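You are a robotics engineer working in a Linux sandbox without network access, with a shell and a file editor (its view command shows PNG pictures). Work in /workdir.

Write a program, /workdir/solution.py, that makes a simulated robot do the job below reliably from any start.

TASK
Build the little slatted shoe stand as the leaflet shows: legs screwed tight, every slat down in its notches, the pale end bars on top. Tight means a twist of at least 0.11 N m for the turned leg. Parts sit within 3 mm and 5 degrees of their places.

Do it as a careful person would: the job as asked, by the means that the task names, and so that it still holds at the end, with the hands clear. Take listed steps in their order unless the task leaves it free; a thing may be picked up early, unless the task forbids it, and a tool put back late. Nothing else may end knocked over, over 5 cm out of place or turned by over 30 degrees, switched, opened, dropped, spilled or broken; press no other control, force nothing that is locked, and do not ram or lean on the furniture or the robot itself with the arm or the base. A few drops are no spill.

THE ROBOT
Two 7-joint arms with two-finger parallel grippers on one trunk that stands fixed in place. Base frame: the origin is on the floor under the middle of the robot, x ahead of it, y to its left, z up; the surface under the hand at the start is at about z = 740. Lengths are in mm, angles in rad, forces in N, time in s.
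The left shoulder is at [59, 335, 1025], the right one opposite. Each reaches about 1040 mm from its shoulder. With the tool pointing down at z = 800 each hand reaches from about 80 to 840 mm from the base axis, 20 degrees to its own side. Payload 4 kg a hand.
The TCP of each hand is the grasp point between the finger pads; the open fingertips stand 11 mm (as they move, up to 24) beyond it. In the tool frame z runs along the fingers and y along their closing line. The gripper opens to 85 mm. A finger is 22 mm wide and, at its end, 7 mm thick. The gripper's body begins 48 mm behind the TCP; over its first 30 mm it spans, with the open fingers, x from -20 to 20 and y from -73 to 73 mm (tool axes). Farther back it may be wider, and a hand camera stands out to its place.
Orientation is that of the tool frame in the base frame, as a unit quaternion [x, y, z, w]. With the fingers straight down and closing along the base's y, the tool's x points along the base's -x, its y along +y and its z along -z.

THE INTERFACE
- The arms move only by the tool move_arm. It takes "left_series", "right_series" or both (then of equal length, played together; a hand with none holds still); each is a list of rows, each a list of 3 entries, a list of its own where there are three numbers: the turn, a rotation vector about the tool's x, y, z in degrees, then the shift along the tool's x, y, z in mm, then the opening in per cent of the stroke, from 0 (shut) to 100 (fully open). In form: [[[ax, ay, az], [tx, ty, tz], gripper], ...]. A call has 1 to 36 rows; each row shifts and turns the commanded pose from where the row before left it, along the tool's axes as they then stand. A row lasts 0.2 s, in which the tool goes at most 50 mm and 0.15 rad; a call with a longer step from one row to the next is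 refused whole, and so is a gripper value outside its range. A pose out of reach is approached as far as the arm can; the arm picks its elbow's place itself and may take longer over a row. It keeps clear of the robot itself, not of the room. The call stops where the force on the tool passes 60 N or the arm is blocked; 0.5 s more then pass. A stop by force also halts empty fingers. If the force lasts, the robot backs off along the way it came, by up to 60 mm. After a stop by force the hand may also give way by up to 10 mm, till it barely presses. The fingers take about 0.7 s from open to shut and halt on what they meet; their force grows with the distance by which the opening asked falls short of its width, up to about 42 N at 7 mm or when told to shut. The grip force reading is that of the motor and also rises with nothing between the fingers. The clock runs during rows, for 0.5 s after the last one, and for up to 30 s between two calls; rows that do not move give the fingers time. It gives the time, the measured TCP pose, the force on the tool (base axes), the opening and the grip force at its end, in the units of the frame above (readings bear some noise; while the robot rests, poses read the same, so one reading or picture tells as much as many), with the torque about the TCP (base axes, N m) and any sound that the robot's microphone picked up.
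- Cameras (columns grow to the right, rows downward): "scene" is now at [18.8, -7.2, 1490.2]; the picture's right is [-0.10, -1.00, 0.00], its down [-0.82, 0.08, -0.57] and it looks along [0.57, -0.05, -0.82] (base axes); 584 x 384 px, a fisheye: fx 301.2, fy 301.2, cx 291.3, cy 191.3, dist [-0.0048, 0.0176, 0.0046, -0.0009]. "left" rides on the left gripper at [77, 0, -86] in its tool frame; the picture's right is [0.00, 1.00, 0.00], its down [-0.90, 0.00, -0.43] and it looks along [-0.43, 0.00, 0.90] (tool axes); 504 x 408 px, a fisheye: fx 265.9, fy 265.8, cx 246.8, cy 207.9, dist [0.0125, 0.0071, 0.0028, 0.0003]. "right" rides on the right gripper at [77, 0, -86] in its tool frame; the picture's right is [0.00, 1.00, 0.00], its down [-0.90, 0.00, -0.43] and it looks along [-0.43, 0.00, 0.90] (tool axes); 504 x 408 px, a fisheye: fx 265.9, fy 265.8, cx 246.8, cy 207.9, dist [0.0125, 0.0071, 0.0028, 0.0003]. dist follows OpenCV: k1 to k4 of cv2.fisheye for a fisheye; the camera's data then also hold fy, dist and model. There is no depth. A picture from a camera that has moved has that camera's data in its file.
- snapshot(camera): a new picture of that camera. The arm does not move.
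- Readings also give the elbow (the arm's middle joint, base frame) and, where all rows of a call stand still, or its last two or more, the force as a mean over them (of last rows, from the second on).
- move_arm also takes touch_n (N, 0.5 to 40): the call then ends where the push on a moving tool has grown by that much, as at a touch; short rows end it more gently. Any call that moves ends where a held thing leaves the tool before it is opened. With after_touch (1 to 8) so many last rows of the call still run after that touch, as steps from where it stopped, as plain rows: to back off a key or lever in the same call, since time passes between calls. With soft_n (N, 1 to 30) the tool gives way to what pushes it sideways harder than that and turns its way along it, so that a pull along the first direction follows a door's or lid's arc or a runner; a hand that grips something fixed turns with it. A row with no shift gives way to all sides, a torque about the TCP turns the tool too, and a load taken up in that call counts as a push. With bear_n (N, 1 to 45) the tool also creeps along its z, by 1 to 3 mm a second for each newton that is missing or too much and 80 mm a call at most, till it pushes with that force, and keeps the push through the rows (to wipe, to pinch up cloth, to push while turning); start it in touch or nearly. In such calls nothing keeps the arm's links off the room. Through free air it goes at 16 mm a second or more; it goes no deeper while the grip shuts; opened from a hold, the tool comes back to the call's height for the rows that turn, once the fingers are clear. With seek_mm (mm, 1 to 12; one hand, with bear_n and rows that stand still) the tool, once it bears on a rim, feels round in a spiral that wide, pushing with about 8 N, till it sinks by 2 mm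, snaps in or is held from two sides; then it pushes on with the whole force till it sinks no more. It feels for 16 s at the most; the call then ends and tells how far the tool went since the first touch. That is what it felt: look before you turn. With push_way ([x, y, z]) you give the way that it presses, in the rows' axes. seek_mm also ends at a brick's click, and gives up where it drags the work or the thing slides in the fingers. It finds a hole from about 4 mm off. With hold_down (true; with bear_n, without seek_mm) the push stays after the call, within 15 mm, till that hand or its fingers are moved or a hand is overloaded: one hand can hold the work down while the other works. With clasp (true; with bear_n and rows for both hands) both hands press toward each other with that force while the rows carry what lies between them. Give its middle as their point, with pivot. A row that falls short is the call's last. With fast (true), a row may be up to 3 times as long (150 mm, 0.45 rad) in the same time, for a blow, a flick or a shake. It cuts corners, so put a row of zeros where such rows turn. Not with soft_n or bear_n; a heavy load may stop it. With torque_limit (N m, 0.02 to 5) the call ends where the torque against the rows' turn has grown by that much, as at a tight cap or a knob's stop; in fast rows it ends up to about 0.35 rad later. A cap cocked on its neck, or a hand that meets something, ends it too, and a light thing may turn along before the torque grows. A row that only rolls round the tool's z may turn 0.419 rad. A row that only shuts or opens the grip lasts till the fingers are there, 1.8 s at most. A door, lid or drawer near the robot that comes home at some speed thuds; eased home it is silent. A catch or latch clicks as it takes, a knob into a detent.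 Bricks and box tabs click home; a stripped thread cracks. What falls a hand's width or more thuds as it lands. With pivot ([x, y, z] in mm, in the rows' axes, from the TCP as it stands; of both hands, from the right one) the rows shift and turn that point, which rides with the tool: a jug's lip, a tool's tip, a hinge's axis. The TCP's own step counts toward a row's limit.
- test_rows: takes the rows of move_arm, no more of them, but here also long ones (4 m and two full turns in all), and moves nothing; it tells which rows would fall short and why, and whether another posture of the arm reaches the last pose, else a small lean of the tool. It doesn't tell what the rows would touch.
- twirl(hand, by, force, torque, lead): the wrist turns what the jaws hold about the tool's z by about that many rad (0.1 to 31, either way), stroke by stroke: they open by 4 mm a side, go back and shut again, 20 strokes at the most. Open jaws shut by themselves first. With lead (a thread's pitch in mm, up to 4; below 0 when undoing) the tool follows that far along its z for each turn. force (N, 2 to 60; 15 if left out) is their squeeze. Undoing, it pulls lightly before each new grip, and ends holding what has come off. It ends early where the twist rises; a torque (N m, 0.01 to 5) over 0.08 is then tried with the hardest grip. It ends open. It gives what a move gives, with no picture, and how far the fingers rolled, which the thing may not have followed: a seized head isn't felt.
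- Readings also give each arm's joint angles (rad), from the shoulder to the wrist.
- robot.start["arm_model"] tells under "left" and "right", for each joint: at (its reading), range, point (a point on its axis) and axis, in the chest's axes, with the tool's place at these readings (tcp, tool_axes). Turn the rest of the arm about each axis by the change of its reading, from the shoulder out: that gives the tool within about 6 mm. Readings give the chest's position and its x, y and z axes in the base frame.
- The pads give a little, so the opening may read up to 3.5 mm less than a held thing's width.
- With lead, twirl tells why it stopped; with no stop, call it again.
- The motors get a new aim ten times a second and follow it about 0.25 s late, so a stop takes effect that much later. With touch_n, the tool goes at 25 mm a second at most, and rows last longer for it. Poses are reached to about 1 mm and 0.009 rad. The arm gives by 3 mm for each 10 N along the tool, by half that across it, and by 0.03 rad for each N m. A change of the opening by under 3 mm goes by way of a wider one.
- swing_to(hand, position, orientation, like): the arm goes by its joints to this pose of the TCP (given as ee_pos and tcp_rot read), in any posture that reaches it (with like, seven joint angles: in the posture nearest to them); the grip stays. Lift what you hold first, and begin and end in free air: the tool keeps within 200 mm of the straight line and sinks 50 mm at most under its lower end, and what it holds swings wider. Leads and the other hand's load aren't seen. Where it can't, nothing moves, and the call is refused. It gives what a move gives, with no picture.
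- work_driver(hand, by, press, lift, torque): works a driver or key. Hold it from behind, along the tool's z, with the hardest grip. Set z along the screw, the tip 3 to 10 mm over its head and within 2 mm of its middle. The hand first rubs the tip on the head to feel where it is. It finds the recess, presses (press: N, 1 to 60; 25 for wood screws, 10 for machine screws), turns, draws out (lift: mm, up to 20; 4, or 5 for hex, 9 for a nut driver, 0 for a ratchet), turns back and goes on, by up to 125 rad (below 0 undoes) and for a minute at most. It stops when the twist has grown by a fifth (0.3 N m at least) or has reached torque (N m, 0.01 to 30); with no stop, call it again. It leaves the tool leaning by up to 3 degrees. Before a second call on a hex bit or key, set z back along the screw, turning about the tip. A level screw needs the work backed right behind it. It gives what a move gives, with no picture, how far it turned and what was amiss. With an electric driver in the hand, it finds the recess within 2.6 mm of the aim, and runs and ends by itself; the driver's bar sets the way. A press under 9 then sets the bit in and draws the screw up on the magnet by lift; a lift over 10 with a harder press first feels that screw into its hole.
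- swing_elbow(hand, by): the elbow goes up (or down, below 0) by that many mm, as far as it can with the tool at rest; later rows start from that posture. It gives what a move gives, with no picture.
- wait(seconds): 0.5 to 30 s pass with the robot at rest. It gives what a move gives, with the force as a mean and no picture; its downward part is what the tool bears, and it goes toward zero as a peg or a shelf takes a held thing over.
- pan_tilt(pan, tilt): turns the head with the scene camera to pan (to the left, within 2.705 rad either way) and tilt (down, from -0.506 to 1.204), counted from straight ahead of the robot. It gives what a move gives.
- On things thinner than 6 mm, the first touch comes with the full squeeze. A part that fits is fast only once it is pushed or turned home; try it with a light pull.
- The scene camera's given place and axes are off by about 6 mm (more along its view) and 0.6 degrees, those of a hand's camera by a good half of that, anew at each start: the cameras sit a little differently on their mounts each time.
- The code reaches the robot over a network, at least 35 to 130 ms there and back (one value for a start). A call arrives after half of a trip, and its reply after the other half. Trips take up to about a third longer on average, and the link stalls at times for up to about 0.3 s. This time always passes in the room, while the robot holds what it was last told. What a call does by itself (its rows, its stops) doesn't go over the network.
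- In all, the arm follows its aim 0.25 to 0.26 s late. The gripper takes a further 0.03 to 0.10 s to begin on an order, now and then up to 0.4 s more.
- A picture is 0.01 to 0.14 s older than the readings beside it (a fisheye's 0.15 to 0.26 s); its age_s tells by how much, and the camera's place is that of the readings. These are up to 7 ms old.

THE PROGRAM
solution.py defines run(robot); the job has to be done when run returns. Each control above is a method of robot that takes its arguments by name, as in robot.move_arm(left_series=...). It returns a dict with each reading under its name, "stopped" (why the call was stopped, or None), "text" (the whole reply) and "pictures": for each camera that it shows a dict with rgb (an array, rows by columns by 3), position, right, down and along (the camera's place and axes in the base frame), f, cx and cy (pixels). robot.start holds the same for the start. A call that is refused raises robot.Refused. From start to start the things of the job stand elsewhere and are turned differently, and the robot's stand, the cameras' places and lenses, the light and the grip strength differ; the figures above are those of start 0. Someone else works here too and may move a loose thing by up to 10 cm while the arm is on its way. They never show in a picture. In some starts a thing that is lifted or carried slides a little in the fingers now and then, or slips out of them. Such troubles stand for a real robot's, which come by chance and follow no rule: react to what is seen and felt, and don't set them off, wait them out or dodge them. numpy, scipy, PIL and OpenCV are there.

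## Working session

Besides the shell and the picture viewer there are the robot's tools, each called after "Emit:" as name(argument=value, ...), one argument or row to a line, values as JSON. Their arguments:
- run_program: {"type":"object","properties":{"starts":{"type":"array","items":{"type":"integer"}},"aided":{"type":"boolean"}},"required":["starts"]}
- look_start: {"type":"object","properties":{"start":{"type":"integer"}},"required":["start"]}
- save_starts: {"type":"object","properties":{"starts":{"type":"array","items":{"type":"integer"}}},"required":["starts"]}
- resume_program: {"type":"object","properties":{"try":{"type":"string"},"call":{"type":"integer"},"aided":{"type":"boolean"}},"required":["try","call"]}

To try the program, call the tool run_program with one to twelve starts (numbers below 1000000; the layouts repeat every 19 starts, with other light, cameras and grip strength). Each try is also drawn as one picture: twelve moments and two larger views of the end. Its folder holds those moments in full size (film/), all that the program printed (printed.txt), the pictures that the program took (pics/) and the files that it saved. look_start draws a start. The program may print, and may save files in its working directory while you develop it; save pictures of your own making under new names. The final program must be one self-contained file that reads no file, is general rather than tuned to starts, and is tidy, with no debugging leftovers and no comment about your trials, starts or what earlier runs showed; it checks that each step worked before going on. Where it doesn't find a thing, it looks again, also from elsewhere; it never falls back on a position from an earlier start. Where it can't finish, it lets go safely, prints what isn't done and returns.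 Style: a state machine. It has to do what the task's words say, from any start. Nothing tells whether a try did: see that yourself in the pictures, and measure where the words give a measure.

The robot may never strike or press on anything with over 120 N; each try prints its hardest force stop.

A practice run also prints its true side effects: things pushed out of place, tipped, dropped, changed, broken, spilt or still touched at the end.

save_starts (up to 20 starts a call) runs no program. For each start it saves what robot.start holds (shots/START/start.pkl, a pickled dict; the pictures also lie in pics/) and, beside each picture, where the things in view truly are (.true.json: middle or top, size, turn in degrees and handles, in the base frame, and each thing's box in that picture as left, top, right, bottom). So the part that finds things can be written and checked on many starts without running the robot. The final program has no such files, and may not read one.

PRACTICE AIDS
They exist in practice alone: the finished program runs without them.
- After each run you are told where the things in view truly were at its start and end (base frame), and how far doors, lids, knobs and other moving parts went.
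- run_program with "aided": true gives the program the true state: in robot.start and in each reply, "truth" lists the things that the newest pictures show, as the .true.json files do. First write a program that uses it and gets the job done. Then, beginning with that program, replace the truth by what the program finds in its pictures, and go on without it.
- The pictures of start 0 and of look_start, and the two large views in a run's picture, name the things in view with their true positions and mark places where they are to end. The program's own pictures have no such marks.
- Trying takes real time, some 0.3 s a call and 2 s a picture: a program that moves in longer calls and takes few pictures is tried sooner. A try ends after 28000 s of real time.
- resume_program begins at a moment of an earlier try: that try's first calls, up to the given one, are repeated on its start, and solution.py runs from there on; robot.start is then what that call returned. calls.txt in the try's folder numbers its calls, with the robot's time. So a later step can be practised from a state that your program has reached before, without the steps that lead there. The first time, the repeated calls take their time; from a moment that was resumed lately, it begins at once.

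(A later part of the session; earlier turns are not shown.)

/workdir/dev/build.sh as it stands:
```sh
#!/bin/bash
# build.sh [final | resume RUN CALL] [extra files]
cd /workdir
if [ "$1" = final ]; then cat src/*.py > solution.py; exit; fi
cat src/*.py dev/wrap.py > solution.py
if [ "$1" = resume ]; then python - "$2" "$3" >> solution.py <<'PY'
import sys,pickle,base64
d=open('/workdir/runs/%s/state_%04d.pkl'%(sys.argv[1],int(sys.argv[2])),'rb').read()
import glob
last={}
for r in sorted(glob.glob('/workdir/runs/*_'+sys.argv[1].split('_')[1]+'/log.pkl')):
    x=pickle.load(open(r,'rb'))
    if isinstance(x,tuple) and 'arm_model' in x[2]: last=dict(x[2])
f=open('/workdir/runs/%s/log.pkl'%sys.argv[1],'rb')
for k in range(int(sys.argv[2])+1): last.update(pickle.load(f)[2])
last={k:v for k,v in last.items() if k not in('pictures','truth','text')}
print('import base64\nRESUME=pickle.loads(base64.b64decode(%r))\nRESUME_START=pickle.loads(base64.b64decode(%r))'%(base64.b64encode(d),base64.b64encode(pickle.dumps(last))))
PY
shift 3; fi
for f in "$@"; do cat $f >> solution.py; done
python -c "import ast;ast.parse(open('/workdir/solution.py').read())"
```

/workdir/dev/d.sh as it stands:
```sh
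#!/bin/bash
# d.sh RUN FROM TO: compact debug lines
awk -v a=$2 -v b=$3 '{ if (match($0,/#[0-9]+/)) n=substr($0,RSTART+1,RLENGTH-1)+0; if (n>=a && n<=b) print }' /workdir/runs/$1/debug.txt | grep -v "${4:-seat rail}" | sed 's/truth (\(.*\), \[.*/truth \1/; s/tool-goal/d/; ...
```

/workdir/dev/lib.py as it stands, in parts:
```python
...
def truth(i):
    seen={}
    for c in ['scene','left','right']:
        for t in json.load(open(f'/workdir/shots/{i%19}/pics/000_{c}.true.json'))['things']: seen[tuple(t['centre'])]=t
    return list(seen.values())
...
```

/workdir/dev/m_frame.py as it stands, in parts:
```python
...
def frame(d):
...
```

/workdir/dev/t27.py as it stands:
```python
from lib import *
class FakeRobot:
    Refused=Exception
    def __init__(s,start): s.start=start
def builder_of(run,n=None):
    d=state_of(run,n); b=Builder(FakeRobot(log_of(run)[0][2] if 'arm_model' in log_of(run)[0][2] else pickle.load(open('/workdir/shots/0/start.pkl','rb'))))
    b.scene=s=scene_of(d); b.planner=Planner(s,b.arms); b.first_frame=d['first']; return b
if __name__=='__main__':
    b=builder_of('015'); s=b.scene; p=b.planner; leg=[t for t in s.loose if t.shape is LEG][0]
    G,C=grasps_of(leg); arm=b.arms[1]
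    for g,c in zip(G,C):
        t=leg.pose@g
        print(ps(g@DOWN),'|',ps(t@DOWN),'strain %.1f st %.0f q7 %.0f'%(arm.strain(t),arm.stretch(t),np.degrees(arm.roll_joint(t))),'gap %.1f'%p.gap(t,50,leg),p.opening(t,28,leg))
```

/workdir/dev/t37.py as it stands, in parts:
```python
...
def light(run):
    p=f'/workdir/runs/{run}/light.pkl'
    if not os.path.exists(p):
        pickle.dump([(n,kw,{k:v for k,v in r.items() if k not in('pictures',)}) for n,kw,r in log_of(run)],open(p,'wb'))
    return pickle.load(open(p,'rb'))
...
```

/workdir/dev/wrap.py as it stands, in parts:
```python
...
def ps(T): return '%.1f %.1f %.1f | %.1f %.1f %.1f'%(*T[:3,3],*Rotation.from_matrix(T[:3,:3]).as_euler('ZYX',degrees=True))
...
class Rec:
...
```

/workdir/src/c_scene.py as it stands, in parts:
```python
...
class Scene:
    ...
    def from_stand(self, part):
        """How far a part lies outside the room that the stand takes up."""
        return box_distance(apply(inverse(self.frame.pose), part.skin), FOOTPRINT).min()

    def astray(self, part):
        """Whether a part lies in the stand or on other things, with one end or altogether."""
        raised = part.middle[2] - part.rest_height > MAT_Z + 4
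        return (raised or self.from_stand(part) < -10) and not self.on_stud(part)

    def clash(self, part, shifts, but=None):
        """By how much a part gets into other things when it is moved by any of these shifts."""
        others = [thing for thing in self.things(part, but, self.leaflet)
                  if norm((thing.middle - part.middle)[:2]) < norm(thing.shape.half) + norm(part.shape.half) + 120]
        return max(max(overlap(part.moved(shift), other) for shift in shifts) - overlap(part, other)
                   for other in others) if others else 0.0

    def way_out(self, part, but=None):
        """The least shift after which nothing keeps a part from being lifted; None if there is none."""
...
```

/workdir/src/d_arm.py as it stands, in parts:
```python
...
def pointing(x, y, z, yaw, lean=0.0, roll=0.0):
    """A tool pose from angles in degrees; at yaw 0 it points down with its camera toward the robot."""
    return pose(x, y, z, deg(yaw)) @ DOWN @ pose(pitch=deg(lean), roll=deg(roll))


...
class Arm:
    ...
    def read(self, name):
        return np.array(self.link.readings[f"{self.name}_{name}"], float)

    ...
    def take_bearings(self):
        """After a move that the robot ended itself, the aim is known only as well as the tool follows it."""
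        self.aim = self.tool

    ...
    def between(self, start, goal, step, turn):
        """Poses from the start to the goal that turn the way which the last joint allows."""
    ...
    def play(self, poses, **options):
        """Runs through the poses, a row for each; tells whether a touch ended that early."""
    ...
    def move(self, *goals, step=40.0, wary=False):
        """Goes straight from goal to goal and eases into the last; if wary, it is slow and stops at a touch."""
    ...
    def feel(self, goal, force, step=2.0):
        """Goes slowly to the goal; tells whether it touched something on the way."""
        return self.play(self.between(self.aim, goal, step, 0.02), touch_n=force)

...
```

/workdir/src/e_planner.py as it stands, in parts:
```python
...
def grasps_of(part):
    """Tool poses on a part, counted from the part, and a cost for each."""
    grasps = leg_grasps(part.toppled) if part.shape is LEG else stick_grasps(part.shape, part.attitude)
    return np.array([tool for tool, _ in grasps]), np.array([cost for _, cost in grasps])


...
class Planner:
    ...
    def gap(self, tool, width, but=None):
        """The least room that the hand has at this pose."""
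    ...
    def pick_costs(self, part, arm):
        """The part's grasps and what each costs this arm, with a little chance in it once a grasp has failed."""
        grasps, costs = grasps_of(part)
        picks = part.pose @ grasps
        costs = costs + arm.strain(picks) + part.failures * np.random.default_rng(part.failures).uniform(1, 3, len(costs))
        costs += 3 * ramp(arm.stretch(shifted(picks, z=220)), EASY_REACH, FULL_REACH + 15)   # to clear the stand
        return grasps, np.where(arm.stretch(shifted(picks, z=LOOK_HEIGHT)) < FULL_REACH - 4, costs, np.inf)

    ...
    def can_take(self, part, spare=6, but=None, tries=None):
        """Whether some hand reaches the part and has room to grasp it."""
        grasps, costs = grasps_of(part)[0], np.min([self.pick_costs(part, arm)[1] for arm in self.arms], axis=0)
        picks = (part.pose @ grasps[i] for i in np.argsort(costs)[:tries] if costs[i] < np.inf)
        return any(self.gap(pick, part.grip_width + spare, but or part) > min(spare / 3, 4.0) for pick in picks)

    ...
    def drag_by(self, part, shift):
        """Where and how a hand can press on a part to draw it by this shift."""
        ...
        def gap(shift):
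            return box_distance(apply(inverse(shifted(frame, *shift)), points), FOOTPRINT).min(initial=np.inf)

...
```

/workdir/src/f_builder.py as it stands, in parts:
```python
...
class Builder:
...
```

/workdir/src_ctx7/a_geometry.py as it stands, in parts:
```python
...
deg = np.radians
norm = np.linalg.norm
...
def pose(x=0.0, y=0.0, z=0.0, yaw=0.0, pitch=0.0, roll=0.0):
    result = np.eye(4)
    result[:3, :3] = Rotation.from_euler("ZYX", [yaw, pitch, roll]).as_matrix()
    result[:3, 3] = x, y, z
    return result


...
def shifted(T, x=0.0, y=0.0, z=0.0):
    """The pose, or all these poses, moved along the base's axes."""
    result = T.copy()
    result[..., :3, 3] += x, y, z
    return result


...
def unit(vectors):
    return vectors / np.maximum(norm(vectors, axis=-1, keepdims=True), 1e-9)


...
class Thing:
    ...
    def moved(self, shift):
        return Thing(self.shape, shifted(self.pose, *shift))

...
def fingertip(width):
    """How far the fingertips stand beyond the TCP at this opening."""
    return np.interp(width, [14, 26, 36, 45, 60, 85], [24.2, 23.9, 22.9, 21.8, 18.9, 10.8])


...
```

```bash
cd /workdir; grep -E "^>>" runs/025_start183/debug.txt | cut -c1-110 | sed -n 1,60p | tr '\n' ';'; echo; grep -E "rail" runs/025_start183/debug.txt | cut -c1-200 | head -30
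```

```text
>> #90 loose: 11 x slat, 4 x leg, 2 x rail, 2 x end bar;>> #109 lower slat 3 is in;>> #127 lower slat 2 is in;>> #135 grasp: the fingers shut at 0 mm, not at 26 mm;>> #160 loose: 9 x slat, 4 x leg, 2 x rail, 2 x end bar;>> #178 lower slat 5 is in;>> #196 lower slat 4 is in;>> #214 lower slat 1 is in;>> #228 a end bar is set down to be taken anew;>> #249 leg 4 is in;>> #262 a leg is set down to be taken anew;>> #283 leg 3 is in;>> #303 leg 2 is in;>> #322 leg 1 is in;>> #340 rail 1 is in;>> #359 rail 2 is in;>> #387 upper slat 3 is in;>> #419 upper slat 2 is in;>> #444 upper slat 6 is in;>> #468 verify: upper slat 1 doesn't sit in its place;>> #500 loose: 2 x slat, 0 x leg, 0 x rail, 2 x end bar;>> #524 upper slat 4 is in;>> #531 grasp: the slat slipped out of the left hand;>> #556 loose: 1 x slat, 0 x leg, 0 x rail, 2 x end bar;>> #564 grasp: the slat slipped out of the left hand;>> #589 loose: 1 x slat, 0 x leg, 0 x rail, 2 x end bar;>> #614 upper slat 5 is in;>> #632 end bar 1 is in;>> #661 end bar 2 is in;>> #696 upper slat 5 is not in its place;>> #768 loose: 1 x slat, 0 x leg, 0 x rail, 0 x end bar;>> #781 a slat is set down to be taken anew;>> #806 upper slat 5 is in;>> #828 upper slat 4 is not in its place;>> #840 upper slat 6 is not in its place;>> #906 loose: 1 x slat, 0 x leg, 0 x rail, 0 x end bar;>> #918 a slat is set down to be taken anew;>> #955 upper slat 4 is in;>> #997 the shoe stand is built;
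>> #90 loose: 11 x slat, 4 x leg, 2 x rail, 2 x end bar
>> #160 loose: 9 x slat, 4 x leg, 2 x rail, 2 x end bar
== #322 t=1018 real=1045 look right rail -> rail 1 part 490.5 -268.8 760.0 | -0.1 0.0 0.0 grasp 0.0 -0.0 20.0 | 180.0 -0.0 0.0 open 52
   #325 fit rail 0.90 n161 489.6 -268.2 759.4 | -0.1 0.2 0.4  moved -0.88 0.53 -0.63 | 0.40 0.17 -0.05
   #325 fit rail 0.86 n78 491.1 -268.4 758.2 | -0.1 0.9 -179.5  moved 0.61 -0.34 1.78 | 0.48 -0.91 0.02
   #325 fit rail 0.83 n161 489.6 -268.7 759.3 | 179.9 -0.2 0.6  moved 0.89 -0.04 -0.72 | 0.60 -0.22 -0.02
   #325 fit rail 0.86 n78 491.1 -268.4 758.2 | 179.9 -0.9 179.5  moved -0.62 0.34 1.76 | -0.48 0.90 0.02
   #325 fit rail 0.86 n78 490.2 -268.5 760.0 | -0.0 0.0 -180.0  moved -0.90 0.04 0.00 | 0.00 -0.01 -0.06
   #325 fit rail 0.82 n161 489.9 -268.6 760.0 | 179.9 0.0 0.0  moved -0.26 -0.11 -0.00 | 0.00 0.00 0.02
   #325 fit rail 0.88 n161 489.9 -268.2 760.0 | -0.1 -0.0 0.0  moved 0.22 -0.02 -0.00 | 0.00 -0.00 0.03
   #340 fit rail 0.87 n149 501.3 79.4 918.0 | -91.0 0.3 0.7  moved 0.46 -0.68 0.05 | 0.67 0.33 -0.07
   seat rail 1 True 0.46 -1.08 0.05 | 0.67 0.33 -0.07
>> #340 rail 1 is in
== #340 t=1057 real=1079 look right rail -> rail 2 part 517.0 -406.6 756.3 | -174.3 1.1 -8.8 grasp -8.2 0.0 22.3 | 0.0 -20.0 0.0 open 52
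   #342 fit rail 0.76 n167 515.3 -407.3 755.7 | -174.5 1.3 -8.5  moved 1.79 0.61 -0.47 | 0.26 0.23 -0.15
   #342 fit rail 0.96 n72 517.2 -406.5 753.9 | -174.3 0.3 170.5  moved -0.13 -0.24 2.37 | -0.76 0.77 0.17
   #342 fit rail 0.81 n169 516.3 -406.6 755.0 | 5.6 -0.7 10.2  moved -0.68 -0.11 -1.21 | 1.40 0.40 -0.17
   #342 fit rail 0.96 n72 517.2 -406.5 753.9 | 5.7 -0.3 -170.5  moved 0.12 0.24 2.37 | 0.76 -0.77 0.18
== #342 t=1062 real=1083 look right rail -> rail 2 part 516.3 -406.6 755.8 | 5.6 -0.7 10.2 grasp -8.2 0.0 22.3 | 180.0 20.0 0.0 open 52
   #344 fit rail 0.86 n139 516.5 -406.8 755.9 | 5.5 -1.0 9.7  moved 0.15 -0.13 0.12 | -0.49 -0.33 -0.04
   #344 fit rail 0.98 n72 516.5 -406.7 755.5 | 5.5 -1.1 -170.2  moved 0.15 0.16 0.34 | -0.37 0.49 -0.01
   #344 fit rail 0.82 n139 516.1 -407.1 758.1 | -174.4 0.3 -10.7  moved 0.24 0.01 2.29 | -0.52 -0.33 -0.04
   #344 fit rail 0.98 n72 516.5 -406.7 755.5 | -174.5 1.1 170.2  moved -0.16 -0.16 0.34 | 0.38 -0.48 -0.01
   #352 fit rail 0.94 n159 500.6 78.8 917.8 | -91.0 -0.0 -0.2  moved -0.19 -0.08 -0.16 | -0.24 -0.02 -0.05
   seat rail 1 True 0.27 -1.16 -0.16 | -0.24 -0.02 -0.12
   #359 fit rail 0.83 n127 620.9 76.2 917.8 | 89.0 -0.1 0.5  moved -0.43 1.14 -0.21 | 0.51 -0.10 -0.09
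   seat rail 2 True -0.43 0.74 -0.21 | 0.51 -0.10 -0.09
>> #359 rail 2 is in
   #369 fit rail 0.89 n88 500.8 79.3 918.4 | -90.9 -0.0 -0.1  moved -0.01 0.17 0.45 | -0.12 0.01 0.08
   seat rail 1 True 0.26 -0.98 0.45 | -0.12 0.01 -0.04
```

```bash
cd /workdir; grep -E "^>>" runs/025_start181/debug.txt | cut -c1-110 | sed -n 1,22p | tr '\n' ';'; echo; grep -E "fit frame" runs/025_start181/debug.txt | awk '{print $1,$4,$5,$6,$7,$10}' | tr '\n' ';' | cut -c1-3000; echo;  grep -E "^>>" runs/025_start182/debug.txt | cut -c1-110 | tail -12
```

```text
>> #90 loose: 11 x slat, 4 x leg, 2 x rail, 2 x end bar;>> #108 lower slat 1 is in;>> #126 lower slat 2 is in;>> #144 lower slat 3 is in;>> #163 lower slat 5 is in;>> #181 lower slat 4 is in;>> #195 a end bar is set down to be taken anew;>> #196 drawing the frame by [-20.  12.] mm;>> #208 drawing the frame by [-4.  0.] mm;>> #240 leg 4 is in;>> #253 a leg is set down to be taken anew;>> #282 leg 3 is in;>> #302 leg 2 is in;>> #315 a leg is set down to be taken anew;>> #339 insert: the leg has slid too far in the fingers;>> #344 a leg is set down to be taken anew;>> #360 insert: the stand isn't where it was;>> #365 a leg is set down to be taken anew;>> #381 insert: the stand isn't where it was;>> #387 a leg is set down to be taken anew;>> #403 insert: the stand isn't where it was;>> #409 a leg is set down to be taken anew;
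#4 0.86 n353 674.5 -6.1 90.5;#100 0.80 n257 666.7 -17.1 90.1;#108 0.83 n449 668.4 -15.8 90.4;#118 0.82 n291 668.4 -15.5 90.5;#126 0.87 n438 667.0 -17.1 90.2;#136 0.87 n256 667.0 -17.4 90.4;#144 0.89 n400 667.5 -18.6 90.2;#155 0.80 n151 667.1 -18.2 90.3;#163 0.91 n332 665.6 -16.9 90.6;#173 0.90 n189 665.3 -17.0 90.6;#181 0.87 n299 666.7 -16.3 90.5;#199 0.83 n243 667.0 -16.4 90.3;#208 0.87 n245 649.5 -5.5 91.0;#211 0.78 n212 649.0 -4.5 91.5;#220 0.85 n227 647.5 -4.3 91.1;#231 0.84 n166 647.7 -4.9 91.0;#240 0.89 n175 646.1 -3.5 90.4;#273 0.88 n257 645.9 -3.7 90.4;#282 0.84 n338 646.2 -3.4 90.3;#293 0.91 n383 646.2 -3.5 90.3;#302 0.90 n290 645.8 -3.6 90.1;#339 0.10 n270 643.3 -4.5 90.4;#339 0.14 n258 640.7 -3.0 89.7;#355 0.14 n238 644.6 -3.5 90.4;#355 0.15 n238 643.6 -4.1 90.9;#360 0.16 n235 644.4 -3.7 90.6;#360 0.15 n233 644.0 -4.2 90.8;#376 0.21 n246 646.0 -3.3 89.8;#376 0.20 n280 646.0 -10.3 89.2;#381 0.23 n246 646.4 -3.9 89.6;#381 0.21 n270 646.2 -8.8 89.0;#398 0.18 n248 645.6 -3.9 89.4;#398 0.23 n286 645.6 -15.1 89.1;#403 0.22 n240 646.4 -4.2 89.7;#403 0.21 n277 646.6 -9.6 89.2;#420 0.24 n254 649.6 -2.9 90.3;#420 0.24 n233 649.7 -1.0 90.5;#425 0.24 n257 650.3 -3.0 90.0;#425 0.25 n240 650.4 -0.2 90.4;#441 0.20 n253 646.1 -4.2 89.5;#441 0.21 n260 646.3 -5.1 88.9;#446 0.19 n232 645.7 -3.6 89.6;#446 0.22 n239 646.1 -4.1 88.6;#463 0.10 n275 643.9 -4.9 90.8;#463 0.12 n271 640.4 -6.5 89.5;#468 0.10 n273 644.1 -4.7 90.9;#468 0.13 n249 639.4 -5.4 89.2;#484 0.25 n255 650.5 -3.0 90.0;#484 0.25 n231 650.7 -1.5 90.6;#489 0.20 n251 649.9 -2.9 89.5;#489 0.24 n234 650.3 -0.6 90.5;#505 0.23 n253 646.3 -3.8 89.3;#505 0.22 n262 646.2 -5.6 88.9;#510 0.21 n246 646.3 -4.1 89.4;#510 0.22 n281 646.7 -9.6 88.8;#527 0.14 n238 645.5 -3.8 90.2;#527 0.15 n237 643.1 -5.0 91.1;#532 0.14 n237 645.7 -3.4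 90.1;#532 0.15 n238 643.8 -4.9 90.7;#548 0.20 n252 646.2 -4.3 89.3;#548 0.20 n279 646.3 -9.8 88.9;#553 0.20 n250 646.0 -4.2 89.3;#553 0.19 n270 646.1 -8.4 89.2;#570 0.13 n237 647.5 -3.3 89.4;#570 0.12 n235 647.2 -3.0 89.3;#575 0.13 n239 646.7 -3.3 89.5;#575 0.14 n236 648.2 -3.6 89.8;#591 0.15 n233 645.5 -3.5 90.3;#591 0.14 n236 645.8 -3.4 90.4;#596 0.14 n234 645.2 -3.5 90.4;#596 0.13 n236 644.5 -4.0 91.0;#612 0.11 n258 646.1 -3.5 90.0;#612 0.20 n267 654.5 -5.6 86.3;#617 0.13 n262 646.8 -3.3 89.8;#617 0.21 n265 653.5 -4.6 86.2;#633 0.12 n233 646.1 -2.9 89.7;#633 0.15 n242 643.0 -3.4 90.4;#638 0.14 n240 647.2 -3.3 89.4;#638 0.15 n241 643.3 -3.1 90.1;#654 0.22 n244 646.1 -3.3 89.7;#654 0.19 n280 646.3 -9.8 88.9;#659 0.21 n243 646.3 -3.3 89.5;#659 0.23 n251 646.5 -3.9 88.9;#676 0.13 n402 646.3 -3.8 90.0;#676 0.16 n369 646.9 -1.8 90.4;#681 0.14 n399 647.1 -3.1 90.2;#681 0.18 n362 648.4 -0.7 89.1;

>> #401 upper slat 5 is in
>> #419 upper slat 4 is in
>> #437 upper slat 3 is in
>> #447 insert: the end bar slipped out of the right hand
>> #517 loose: 0 x slat, 0 x leg, 0 x rail, 2 x end bar
>> #534 end bar 1 is in
>> #534 no end bar can be brought to its place
>> #559 loose: 0 x slat, 0 x leg, 0 x rail, 1 x end bar
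>> #559 no end bar can be brought to its place
>> #584 loose: 0 x slat, 0 x leg, 0 x rail, 1 x end bar
>> #584 no end bar can be brought to its place
>> #586 not done: end bar 2
```

```bash
cd /workdir; bash dev/d.sh 025_start181 302 345 | cut -c1-190; cd dev; OMP_NUM_THREADS=1 python - <<'E'
from t37 import *
log=light('025_start181'); prev=None; last={}
for k,(n,kw,r) in enumerate(log[:345]):
    last.update(r)
    if k<296: continue
    t=[x['centre']+[x['yaw']] for x in r.get('truth') or [] if x['name']=='slat' and abs(x['centre'][2]-789)<4]
    if t and t!=prev: print(k,n,t[:2],'R',np.round(last['right_ee_pos']),'L',np.round(last['left_ee_pos'])); prev=t
E
```

```text
 #302 fit frame 0.90 n290 645.8 -3.6 787 | 90.1 0 -0 moved -0.14 0.42 0.00 | -0.00 0.00 -0.19
 #302 fit leg 0.90 n84 585.4 145.9 788.7 | 90.1 0.2 -0.2 moved -0.31 0.08 -0.22 | -0.13 0.23 0.00
 seat leg 2 True -0.31 0.08 -0.22 | -0.13 0.23 0.00
>> #302 leg 2 is in
== #302 t=884 real=932 choose 
== #302 t=884 real=933 look left leg -> 442.2 42.5 749 | 90.1 0 -0 part 803 263.1 749 | -0 -0 -0 grasp -3.6 0 121.5 | 180 15 0 open 50
 #304 fit leg 0.95 n65 802.4 263.1 747.9 | 0 -0.3 -0 moved -0.61 0.01 -1.14 | -0.03 -0.30 0.00
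 #304 fit leg 0.94 n68 802.1 263.1 749 | 0 -0 -0 moved -0.35 0.06 -0.00 | -0.00 -0.01 0.00
== #304 t=889 real=936 grasp 
 #307 feel False d [ 0.1 -0.04 0.38] rot [ 0.02 0.05 -0.11] F [-0.1 0.1 -0.5] T [ 0.02 -0.01 0.02] z 870.9 stretch 679 q7 -6/-16
== #309 t=898 real=941 measure 
 #310 measure 0.88 27.8 0.2 -118.3 | 180 15.1 0.1 change 0.32 -0.21 0.19 | 0.08 0.02 -0.00 mid [802.08 262.92 859.39] truth [644, 96, 789], -90
== #310 t=898 real=942 set_down 
 #312 feel True d [-0.07 0.07 6.29] rot [0.03 0.05 0.32] F [ 1.1 -0.1 -0.4] T [-0.01 -0.01 0. ] z 870.8 stretch 424 q7 -18/-19
>> #315 a leg is set down to be taken anew
 #316 fit leg 0.91 n68 443.1 43.1 748.3 | -29.9 -0.3 0 moved 0.54 0.95 -0.67 | 0.00 -0.35 -0.00
 #316 fit leg 0.91 n68 442.7 43.3 749 | -29.9 -0 -0 moved -0.44 -0.01 0.00 | -0.00 -0.02 0.00
== #316 t=911 real=951 choose 
== #316 t=911 real=952 look right leg -> leg 1 part 442.7 43.3 749 | 0 -0 -0 grasp 0 0 122 | -150 -0 0 open 50
 #319 fit leg 0.87 n83 442.8 43.5 749 | 0 -0 -0.1 moved 0.11 0.22 0.01 | -0.04 -0.02 -0.00
 #319 fit leg 0.88 n83 442.8 43.6 749 | 0 -0 -0 moved -0.04 0.09 0.00 | -0.01 -0.00 0.00
== #319 t=922 real=957 grasp 
 #322 feel False d [-0.2 -0.39 -0.6 ] rot [ 0.01 -0. -0.02] F [ 0.5 0.4 -0.7] T [-0.05 0.02 0.03] z 870.4 stretch 560 q7 -24/-25
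== #324 t=931 real=962 measure 
 #325 measure 0.75 -4.3 0.6 -139.5 | 180 -2.3 -0 change 4.00 -0.74 -17.67 | -0.01 -2.32 -0.00 mid [444.84 43.06 841.16] truth [468, -77, 755], -90
== #325 t=931 real=963 insert 
 #327 as_before 0.40 -4.3 0.6 -139.5 | 180 -2.3 -0 change 0.46 -0.65 0.06 | -0.45 -1.58 0.00 mid [ 588.93 -153.52 888.5 ] truth [645, -104, 789], -90
== #327 t=935 real=967 measure 
 #329 measure 0.83 3.5 0.5 -147.9 | 180 1.3 -0.1 change -8.15 0.10 -8.09 | -0.10 3.64 0.00 mid [439.54 43.16 827.41] truth [468, -77, 755], -90
== #329 t=938 real=971 insert 
 #331 as_before 0.77 3.5 0.5 -147.9 | 180 1.3 -0.1 change 3.37 0.34 2.31 | 0.11 -1.52 0.00 mid [ 585.48 -154.11 869.49] truth [646, -104, 789], -90
== #331 t=942 real=975 measure 
 #333 measure 0.84 8.9 1 -147.6 | 180 3 -0.3 change -5.38 -0.49 0.11 | -0.20 1.72 0.00 mid [438.76 40.95 826.76] truth [468, -77, 755], -90
== #333 t=945 real=980 insert 
 #335 as_before 0.71 8.9 1 -147.6 | 180 3 -0.3 change 0.17 0.98 2.01 | 0.27 0.37 -0.00 mid [ 590.17 -152.8 858.96] truth [612, -77, 789], -99
== #335 t=949 real=984 measure 
 #337 measure 0.82 8.8 0.6 -147.6 | -180 3 -0.2 change 0.10 0.42 0.01 | 0.17 -0.04 -0.00 mid [439.44 40.13 829.84] truth [468, -77, 755], -90
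== #337 t=952 real=988 insert 
 #339 fit frame 0.10 n270 643.3 -4.5 787 | 90.4 0 -0 moved -0.94 2.50 -0.00 | 0.00 0.00 0.27
 #339 fit frame 0.14 n258 640.7 -3 787 | 89.7 0 -0 moved 0.63 5.08 0.00 | 0.00 -0.00 -0.42
>> #339 insert: the leg has slid too far in the fingers
== #339 t=956 real=991 recover 
== #339 t=956 real=992 set_down 
 #341 feel True d [0.2 0.26 3.7 ] rot [0.08 0. 0.13] F [ 1. 0.2 -0.6] T [ 0. 0.02 -0.02] z 894.6 stretch 594 q7 66/71
>> #344 a leg is set down to be taken anew
 #345 fit leg 0.88 n77 618.6 -228.5 748.2 | 90.1 0.1 -0.1 moved -1.40 -0.78 -0.82 | -0.06 0.10 0.00
 #345 fit leg 0.88 n77 618.5 -228.1 749 | 90.1 0 -0 moved 0.42 0.10 -0.00 | -0.00 0.01 -0.00
== #345 t=967 real=1000 choose 
== #345 t=967 real=1001 look right leg -> leg 1 part 618.5 -228.1 749 | 0 -0 -0 grasp 0 -0 122 | 120 -0 0 open 50
296 move_arm [[646.0, 46.0, 789.0, 90.0], [644.0, 96.0, 789.0, -90.0]] R [ 451. -601. 1070.] L [584. 146. 915.]
297 twirl [[645.0, 45.0, 789.0, 90.0], [644.0, 96.0, 789.0, -90.0]] R [ 451. -601. 1070.] L [584. 145. 912.]
298 twirl [[645.0, 46.0, 789.0, 90.0], [644.0, 96.0, 789.0, -90.0]] R [ 451. -601. 1070.] L [584. 145. 912.]
330 move_arm [[645.0, 46.0, 789.0, 90.0], [644.0, 96.0, 789.0, -90.0]] R [ 587. -154.  938.] L [ 450.  600. 1070.]
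332 move_arm [[636.0, 71.0, 789.0, 81.0], [643.0, 120.0, 789.0, -99.0]] R [443.  44. 895.] L [ 450.  600. 1069.]
```

```bash
cd /workdir/dev; cat > t44.py <<'E'
from t27 import *
b=builder_of('025_start182',534); s=b.scene; p=b.planner; bar=s.loose[0]
print(ps(s.frame.pose),ps(bar.pose),s.from_stand(bar),s.astray(bar),p.way_out(bar),[p.can_take(bar,x) for x in (6,14)])
G,C=grasps_of(bar)
for arm in b.arms:
    g,c=p.pick_costs(bar,arm); gaps=np.array([p.gap(bar.pose@g[i],28+6,bar) if c[i]<np.inf else -99 for i in range(len(c))]); print(arm.name,(c<np.inf).sum(),gaps.max())
for length,angle in itertools.product((20,35,55,80,120),range(0,360,30)):
    shift=length*unit(pose(yaw=deg(angle))[:3,:3]@bar.axis*(1,1,0)); moved=bar.moved(shift)
    a=s.clash(bar,np.linspace(.1,1,6)[:,None]*shift)<=0.004
    if a and p.can_take(moved,14,bar,60): print(length,angle,np.round(shift),bool(p.drag_by(bar,shift)))
arm=b.arms[0]
for yaw in range(0,360,45):
    print(yaw,[round(p.gap(pointing(*(bar.middle+sh*77*bar.axis+(0,0,6.5+24)),yaw),0,bar),1) for sh in (0,.4,-.4,.8,-.8)])
E
OMP_NUM_THREADS=1 timeout 500 python t44.py
```

```text
514.9 -69.5 787.0 | 88.0 0.0 -0.0 510.5 -275.0 755.5 | 177.4 0.0 0.0 22.666947160453702 False [0. 0. 0.] [False, False]
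right 208 -9.911057398357457
left 54 -13.30107400186921
55 60 [-30. -46.  -0.] False
55 90 [ -3. -55.  -0.] False
55 120 [ 25. -49.  -0.] False
80 0 [-80.   4.  -0.] False
80 30 [-71. -37.  -0.] False
80 60 [-43. -67.  -0.] False
80 90 [ -4. -80.  -0.] False
80 120 [ 37. -71.  -0.] False
120 0 [-120.    6.   -0.] False
120 30 [-107.  -55.   -0.] False
120 60 [ -65. -101.   -0.] False
120 90 [  -6. -120.   -0.] False
120 120 [  55. -107.   -0.] False
120 150 [101. -65.  -0.] False
0 [np.float64(-10.3), np.float64(-30.1), np.float64(-32.0), np.float64(-35.6), np.float64(-34.0)]
45 [np.float64(-14.3), np.float64(-32.0), np.float64(-10.0), np.float64(-29.2), np.float64(-30.3)]
90 [np.float64(-10.0), np.float64(-9.0), np.float64(-9.0), np.float64(-9.0), np.float64(-9.0)]
135 [np.float64(-18.8), np.float64(-10.0), np.float64(-32.0), np.float64(-29.8), np.float64(-27.8)]
180 [np.float64(-12.4), np.float64(-30.1), np.float64(-32.0), np.float64(-35.6), np.float64(-34.0)]
225 [np.float64(-25.8), np.float64(-32.0), np.float64(-30.0), np.float64(-29.2), np.float64(-30.3)]
270 [np.float64(-24.0), np.float64(-24.3), np.float64(-26.0), np.float64(-30.0), np.float64(-30.0)]
315 [np.float64(-24.7), np.float64(-29.9), np.float64(-32.0), np.float64(-29.8), np.float64(-27.8)]
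```

```bash
cd /workdir; cat > dev/x6.py <<'E'

def run(robot):
    global REC,T0
    REC=Rec(robot); T0=time.time(); b=Builder(REC); arm=b.arms[0]
    def where(p):
        REC.snapshot(camera='scene'); t=min(REC.truth,key=lambda t:norm(np.array(t['centre'])[:2]-p[:2])); return t
    REC.pan_tilt(pan=-0.3,tilt=0.95)
    tests=[((622,-242),0,90,0,(0,55),5,False),((622,-304),0,90,25,(0,50),5,False),((438,-160),0,0,25,(-50,0),5,False),((438,-94),0,0,-25,(-50,0),5,True),((438,-28),0,0,35,(-50,0),8,True),((438,-226),0,90,25,(0,30),3,True),((542,-368),0,90,25,(0,-20),5,True)]
    for p,_,yaw,lean,shift,force,way in tests:
        t=where(np.array(p)); c=np.array(t['centre']); top=t['foot_top_z'][1]
        tool=pointing(c[0],c[1],top,yaw,lean); s=np.sign(tool[2,0]) if lean else 0
        tool=tool@pose(x=11*s,z=-fingertip(0))
        arm.opening=0.0
        arm.move(shifted(arm.aim,z=980-arm.aim[2,3])); arm.move(*arm.between(arm.aim,shifted(tool,z=200),40,.13)); arm.move(shifted(tool,z=25))
        r=arm.feel(shifted(tool,z=-8),2.0,1.5); z0=arm.tool[2,3]-tool[2,3]
        opt=dict(push_way=(tool[:3,:3].T@(0,0,-1)).tolist()) if way else {}
        try:
            arm.play(arm.between(arm.aim,shifted(arm.aim,*shift),4.0,0.1),bear_n=float(force),**opt); arm.take_bearings()
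        except Mishap as e: print('mishap',e)
        d=(arm.tool-tool)[:3,3]; F=arm.read('ft_force')
        arm.move(shifted(arm.aim,z=45),step=10.0); arm.move(shifted(arm.aim,y=-200,z=150))
        u=where(c[:2]+np.array(shift)*0.6)
        print(t['name'],'body',-tool[:2,2].round(2),'lean',lean,'touch %.1f'%z0,'tool',d.round(0),'F',F,'part',np.array(u['centre'])-c,u['yaw']-t['yaw'])
E
bash dev/build.sh dev/x6.py; cd dev; python - <<'E'
from lib import *
print([(t['name'][:5],t['centre'][:2]) for t in truth(0) if t['centre'][1]<0])
E
```

```text
[('notch', [541.0, -368.0]), ('pale ', [621.0, -242.0]), ('notch', [546.0, -516.0]), ('pale ', [703.0, -310.0]), ('slat', [438.0, -28.0]), ('slat', [438.0, -94.0]), ('slat', [438.0, -160.0]), ('slat', [438.0, -226.0]), ('slat', [438.0, -292.0])]
```

```bash
cd /workdir; sed -i 's/((622,-304),0,90,25,(0,50),5,False)/((703,-310),0,0,-25,(-10,-30),5,False)/; s/((622,-242),0,90,0,(0,55),5,False)/((622,-242),0,90,0,(0,25),5,False)/; s/((438,-226),0,90,25,(0,30),3,True),((542,-368),0,90,25,(0,-20),5,True)/((438,-292),0,90,-25,(0,-25),3,True),((438,-226),0,90,25,(0,-30),5,True),((542,-368),0,90,-25,(0,-20),5,True)/' dev/x6.py; cp solution.py /tmp/x.py; bash dev/build.sh dev/x6.py
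```

```text
(no output)
```

Emit:
run_program(
  starts=[0],
  aided=true,
)

```text
start 0: the program ran to its end; ended at 174 s after 76 calls; force stops 0; side effects: none; picture: runs/026_start0/film.png
truly, at the start (base frame, mm): notched rail middle [541.0, -368.0, 760.0], turned 0.0 degrees; pale end bar middle [621.0, -242.0, 755.0], turned 0.0 degrees; notched rail middle [546.0, -516.0, 758.0], turned 31.0 degrees; pale end bar middle [703.0, -310.0, 755.0], turned -4.0 degrees; slat middle [438.0, 368.0, 756.0], turned -90.0 degrees; slat middle [446.0, 292.0, 756.0], turned 88.0 degrees; slat middle [478.0, 466.0, 753.0], turned -89.0 degrees; slat middle [455.0, 186.0, 756.0], turned -73.0 degrees; slat middle [438.0, 104.0, 756.0], turned -90.0 degrees; slat middle [438.0, 38.0, 756.0], turned -90.0 degrees; slat middle [438.0, -28.0, 756.0], turned -90.0 degrees; slat middle [438.0, -94.0, 756.0], turned -90.0 degrees; slat middle [438.0, -160.0, 756.0], turned -90.0 degrees; slat middle [438.0, -226.0, 756.0], turned -90.0 degrees; slat middle [438.0, -292.0, 756.0], turned -90.0 degrees; turned leg middle [567.0, 388.0, 828.0], turned -150.0 degrees
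truly, at the end (base frame, mm): notched rail middle [542.0, -385.0, 760.0], turned 4.0 degrees; pale end bar middle [622.0, -219.0, 755.0], turned -4.0 degrees; notched rail middle [546.0, -516.0, 758.0], turned 31.0 degrees; pale end bar middle [698.0, -338.0, 755.0], turned -7.0 degrees; slat middle [438.0, 368.0, 756.0], turned -90.0 degrees; slat middle [446.0, 292.0, 756.0], turned 88.0 degrees; slat middle [478.0, 466.0, 753.0], turned -89.0 degrees; slat middle [455.0, 186.0, 756.0], turned -73.0 degrees; slat middle [438.0, 104.0, 756.0], turned -90.0 degrees; slat middle [438.0, 38.0, 756.0], turned -90.0 degrees; slat middle [388.0, -27.0, 756.0], turned -89.0 degrees; slat middle [391.0, -94.0, 756.0], turned -90.0 degrees; slat middle [400.0, -159.0, 756.0], turned -90.0 degrees; slat middle [439.0, -253.0, 756.0], turned -87.0 degrees; slat middle [438.0, -313.0, 756.0], turned -89.0 degrees; turned leg middle [567.0, 388.0, 828.0], turned -150.0 degrees
pale end bar body [-0. -0.] lean 0 touch -0.4 tool [ 0. 24. -0.] F [-1.5 -2.5  5.7] part [ 1. 23.  0.] -4.0
pale end bar body [-0.42 -0.  ] lean -25 touch -0.4 tool [ -6. -31.  -0.] F [0.4 0.6 8.1] part [ -5. -28.   0.] -3.0
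slat body [ 0.42 -0.  ] lean 25 touch -0.4 tool [-52.   0.  -0.] F [0. 0. 3.] part [-38.   1.   0.] 0.0
slat body [-0.42 -0.  ] lean -25 touch -0.6 tool [-47.   0.  -1.] F [ 2.  -0.1  6.4] part [-47.   0.   0.] 0.0
slat body [ 0.57 -0.  ] lean 35 touch -0.4 tool [-51.   0.  -0.] F [-0.1  0.2  8. ] part [-50.   1.   0.] 1.0
slat body [-0.   -0.42] lean -25 touch -0.5 tool [ -1. -24.  -0.] F [-0.7  0.5  3.8] part [  0. -21.   0.] 1.0
slat body [0.   0.42] lean 25 touch -0.5 tool [  0. -29.  -0.] F [0.2 1.5 5.6] part [  1. -27.   0.] 3.0
notched rail body [-0.   -0.42] lean -25 touch -0.4 tool [  2. -17.  -1.] F [-0.1  2.5  5. ] part [  1. -17.   0.] 4.0
```

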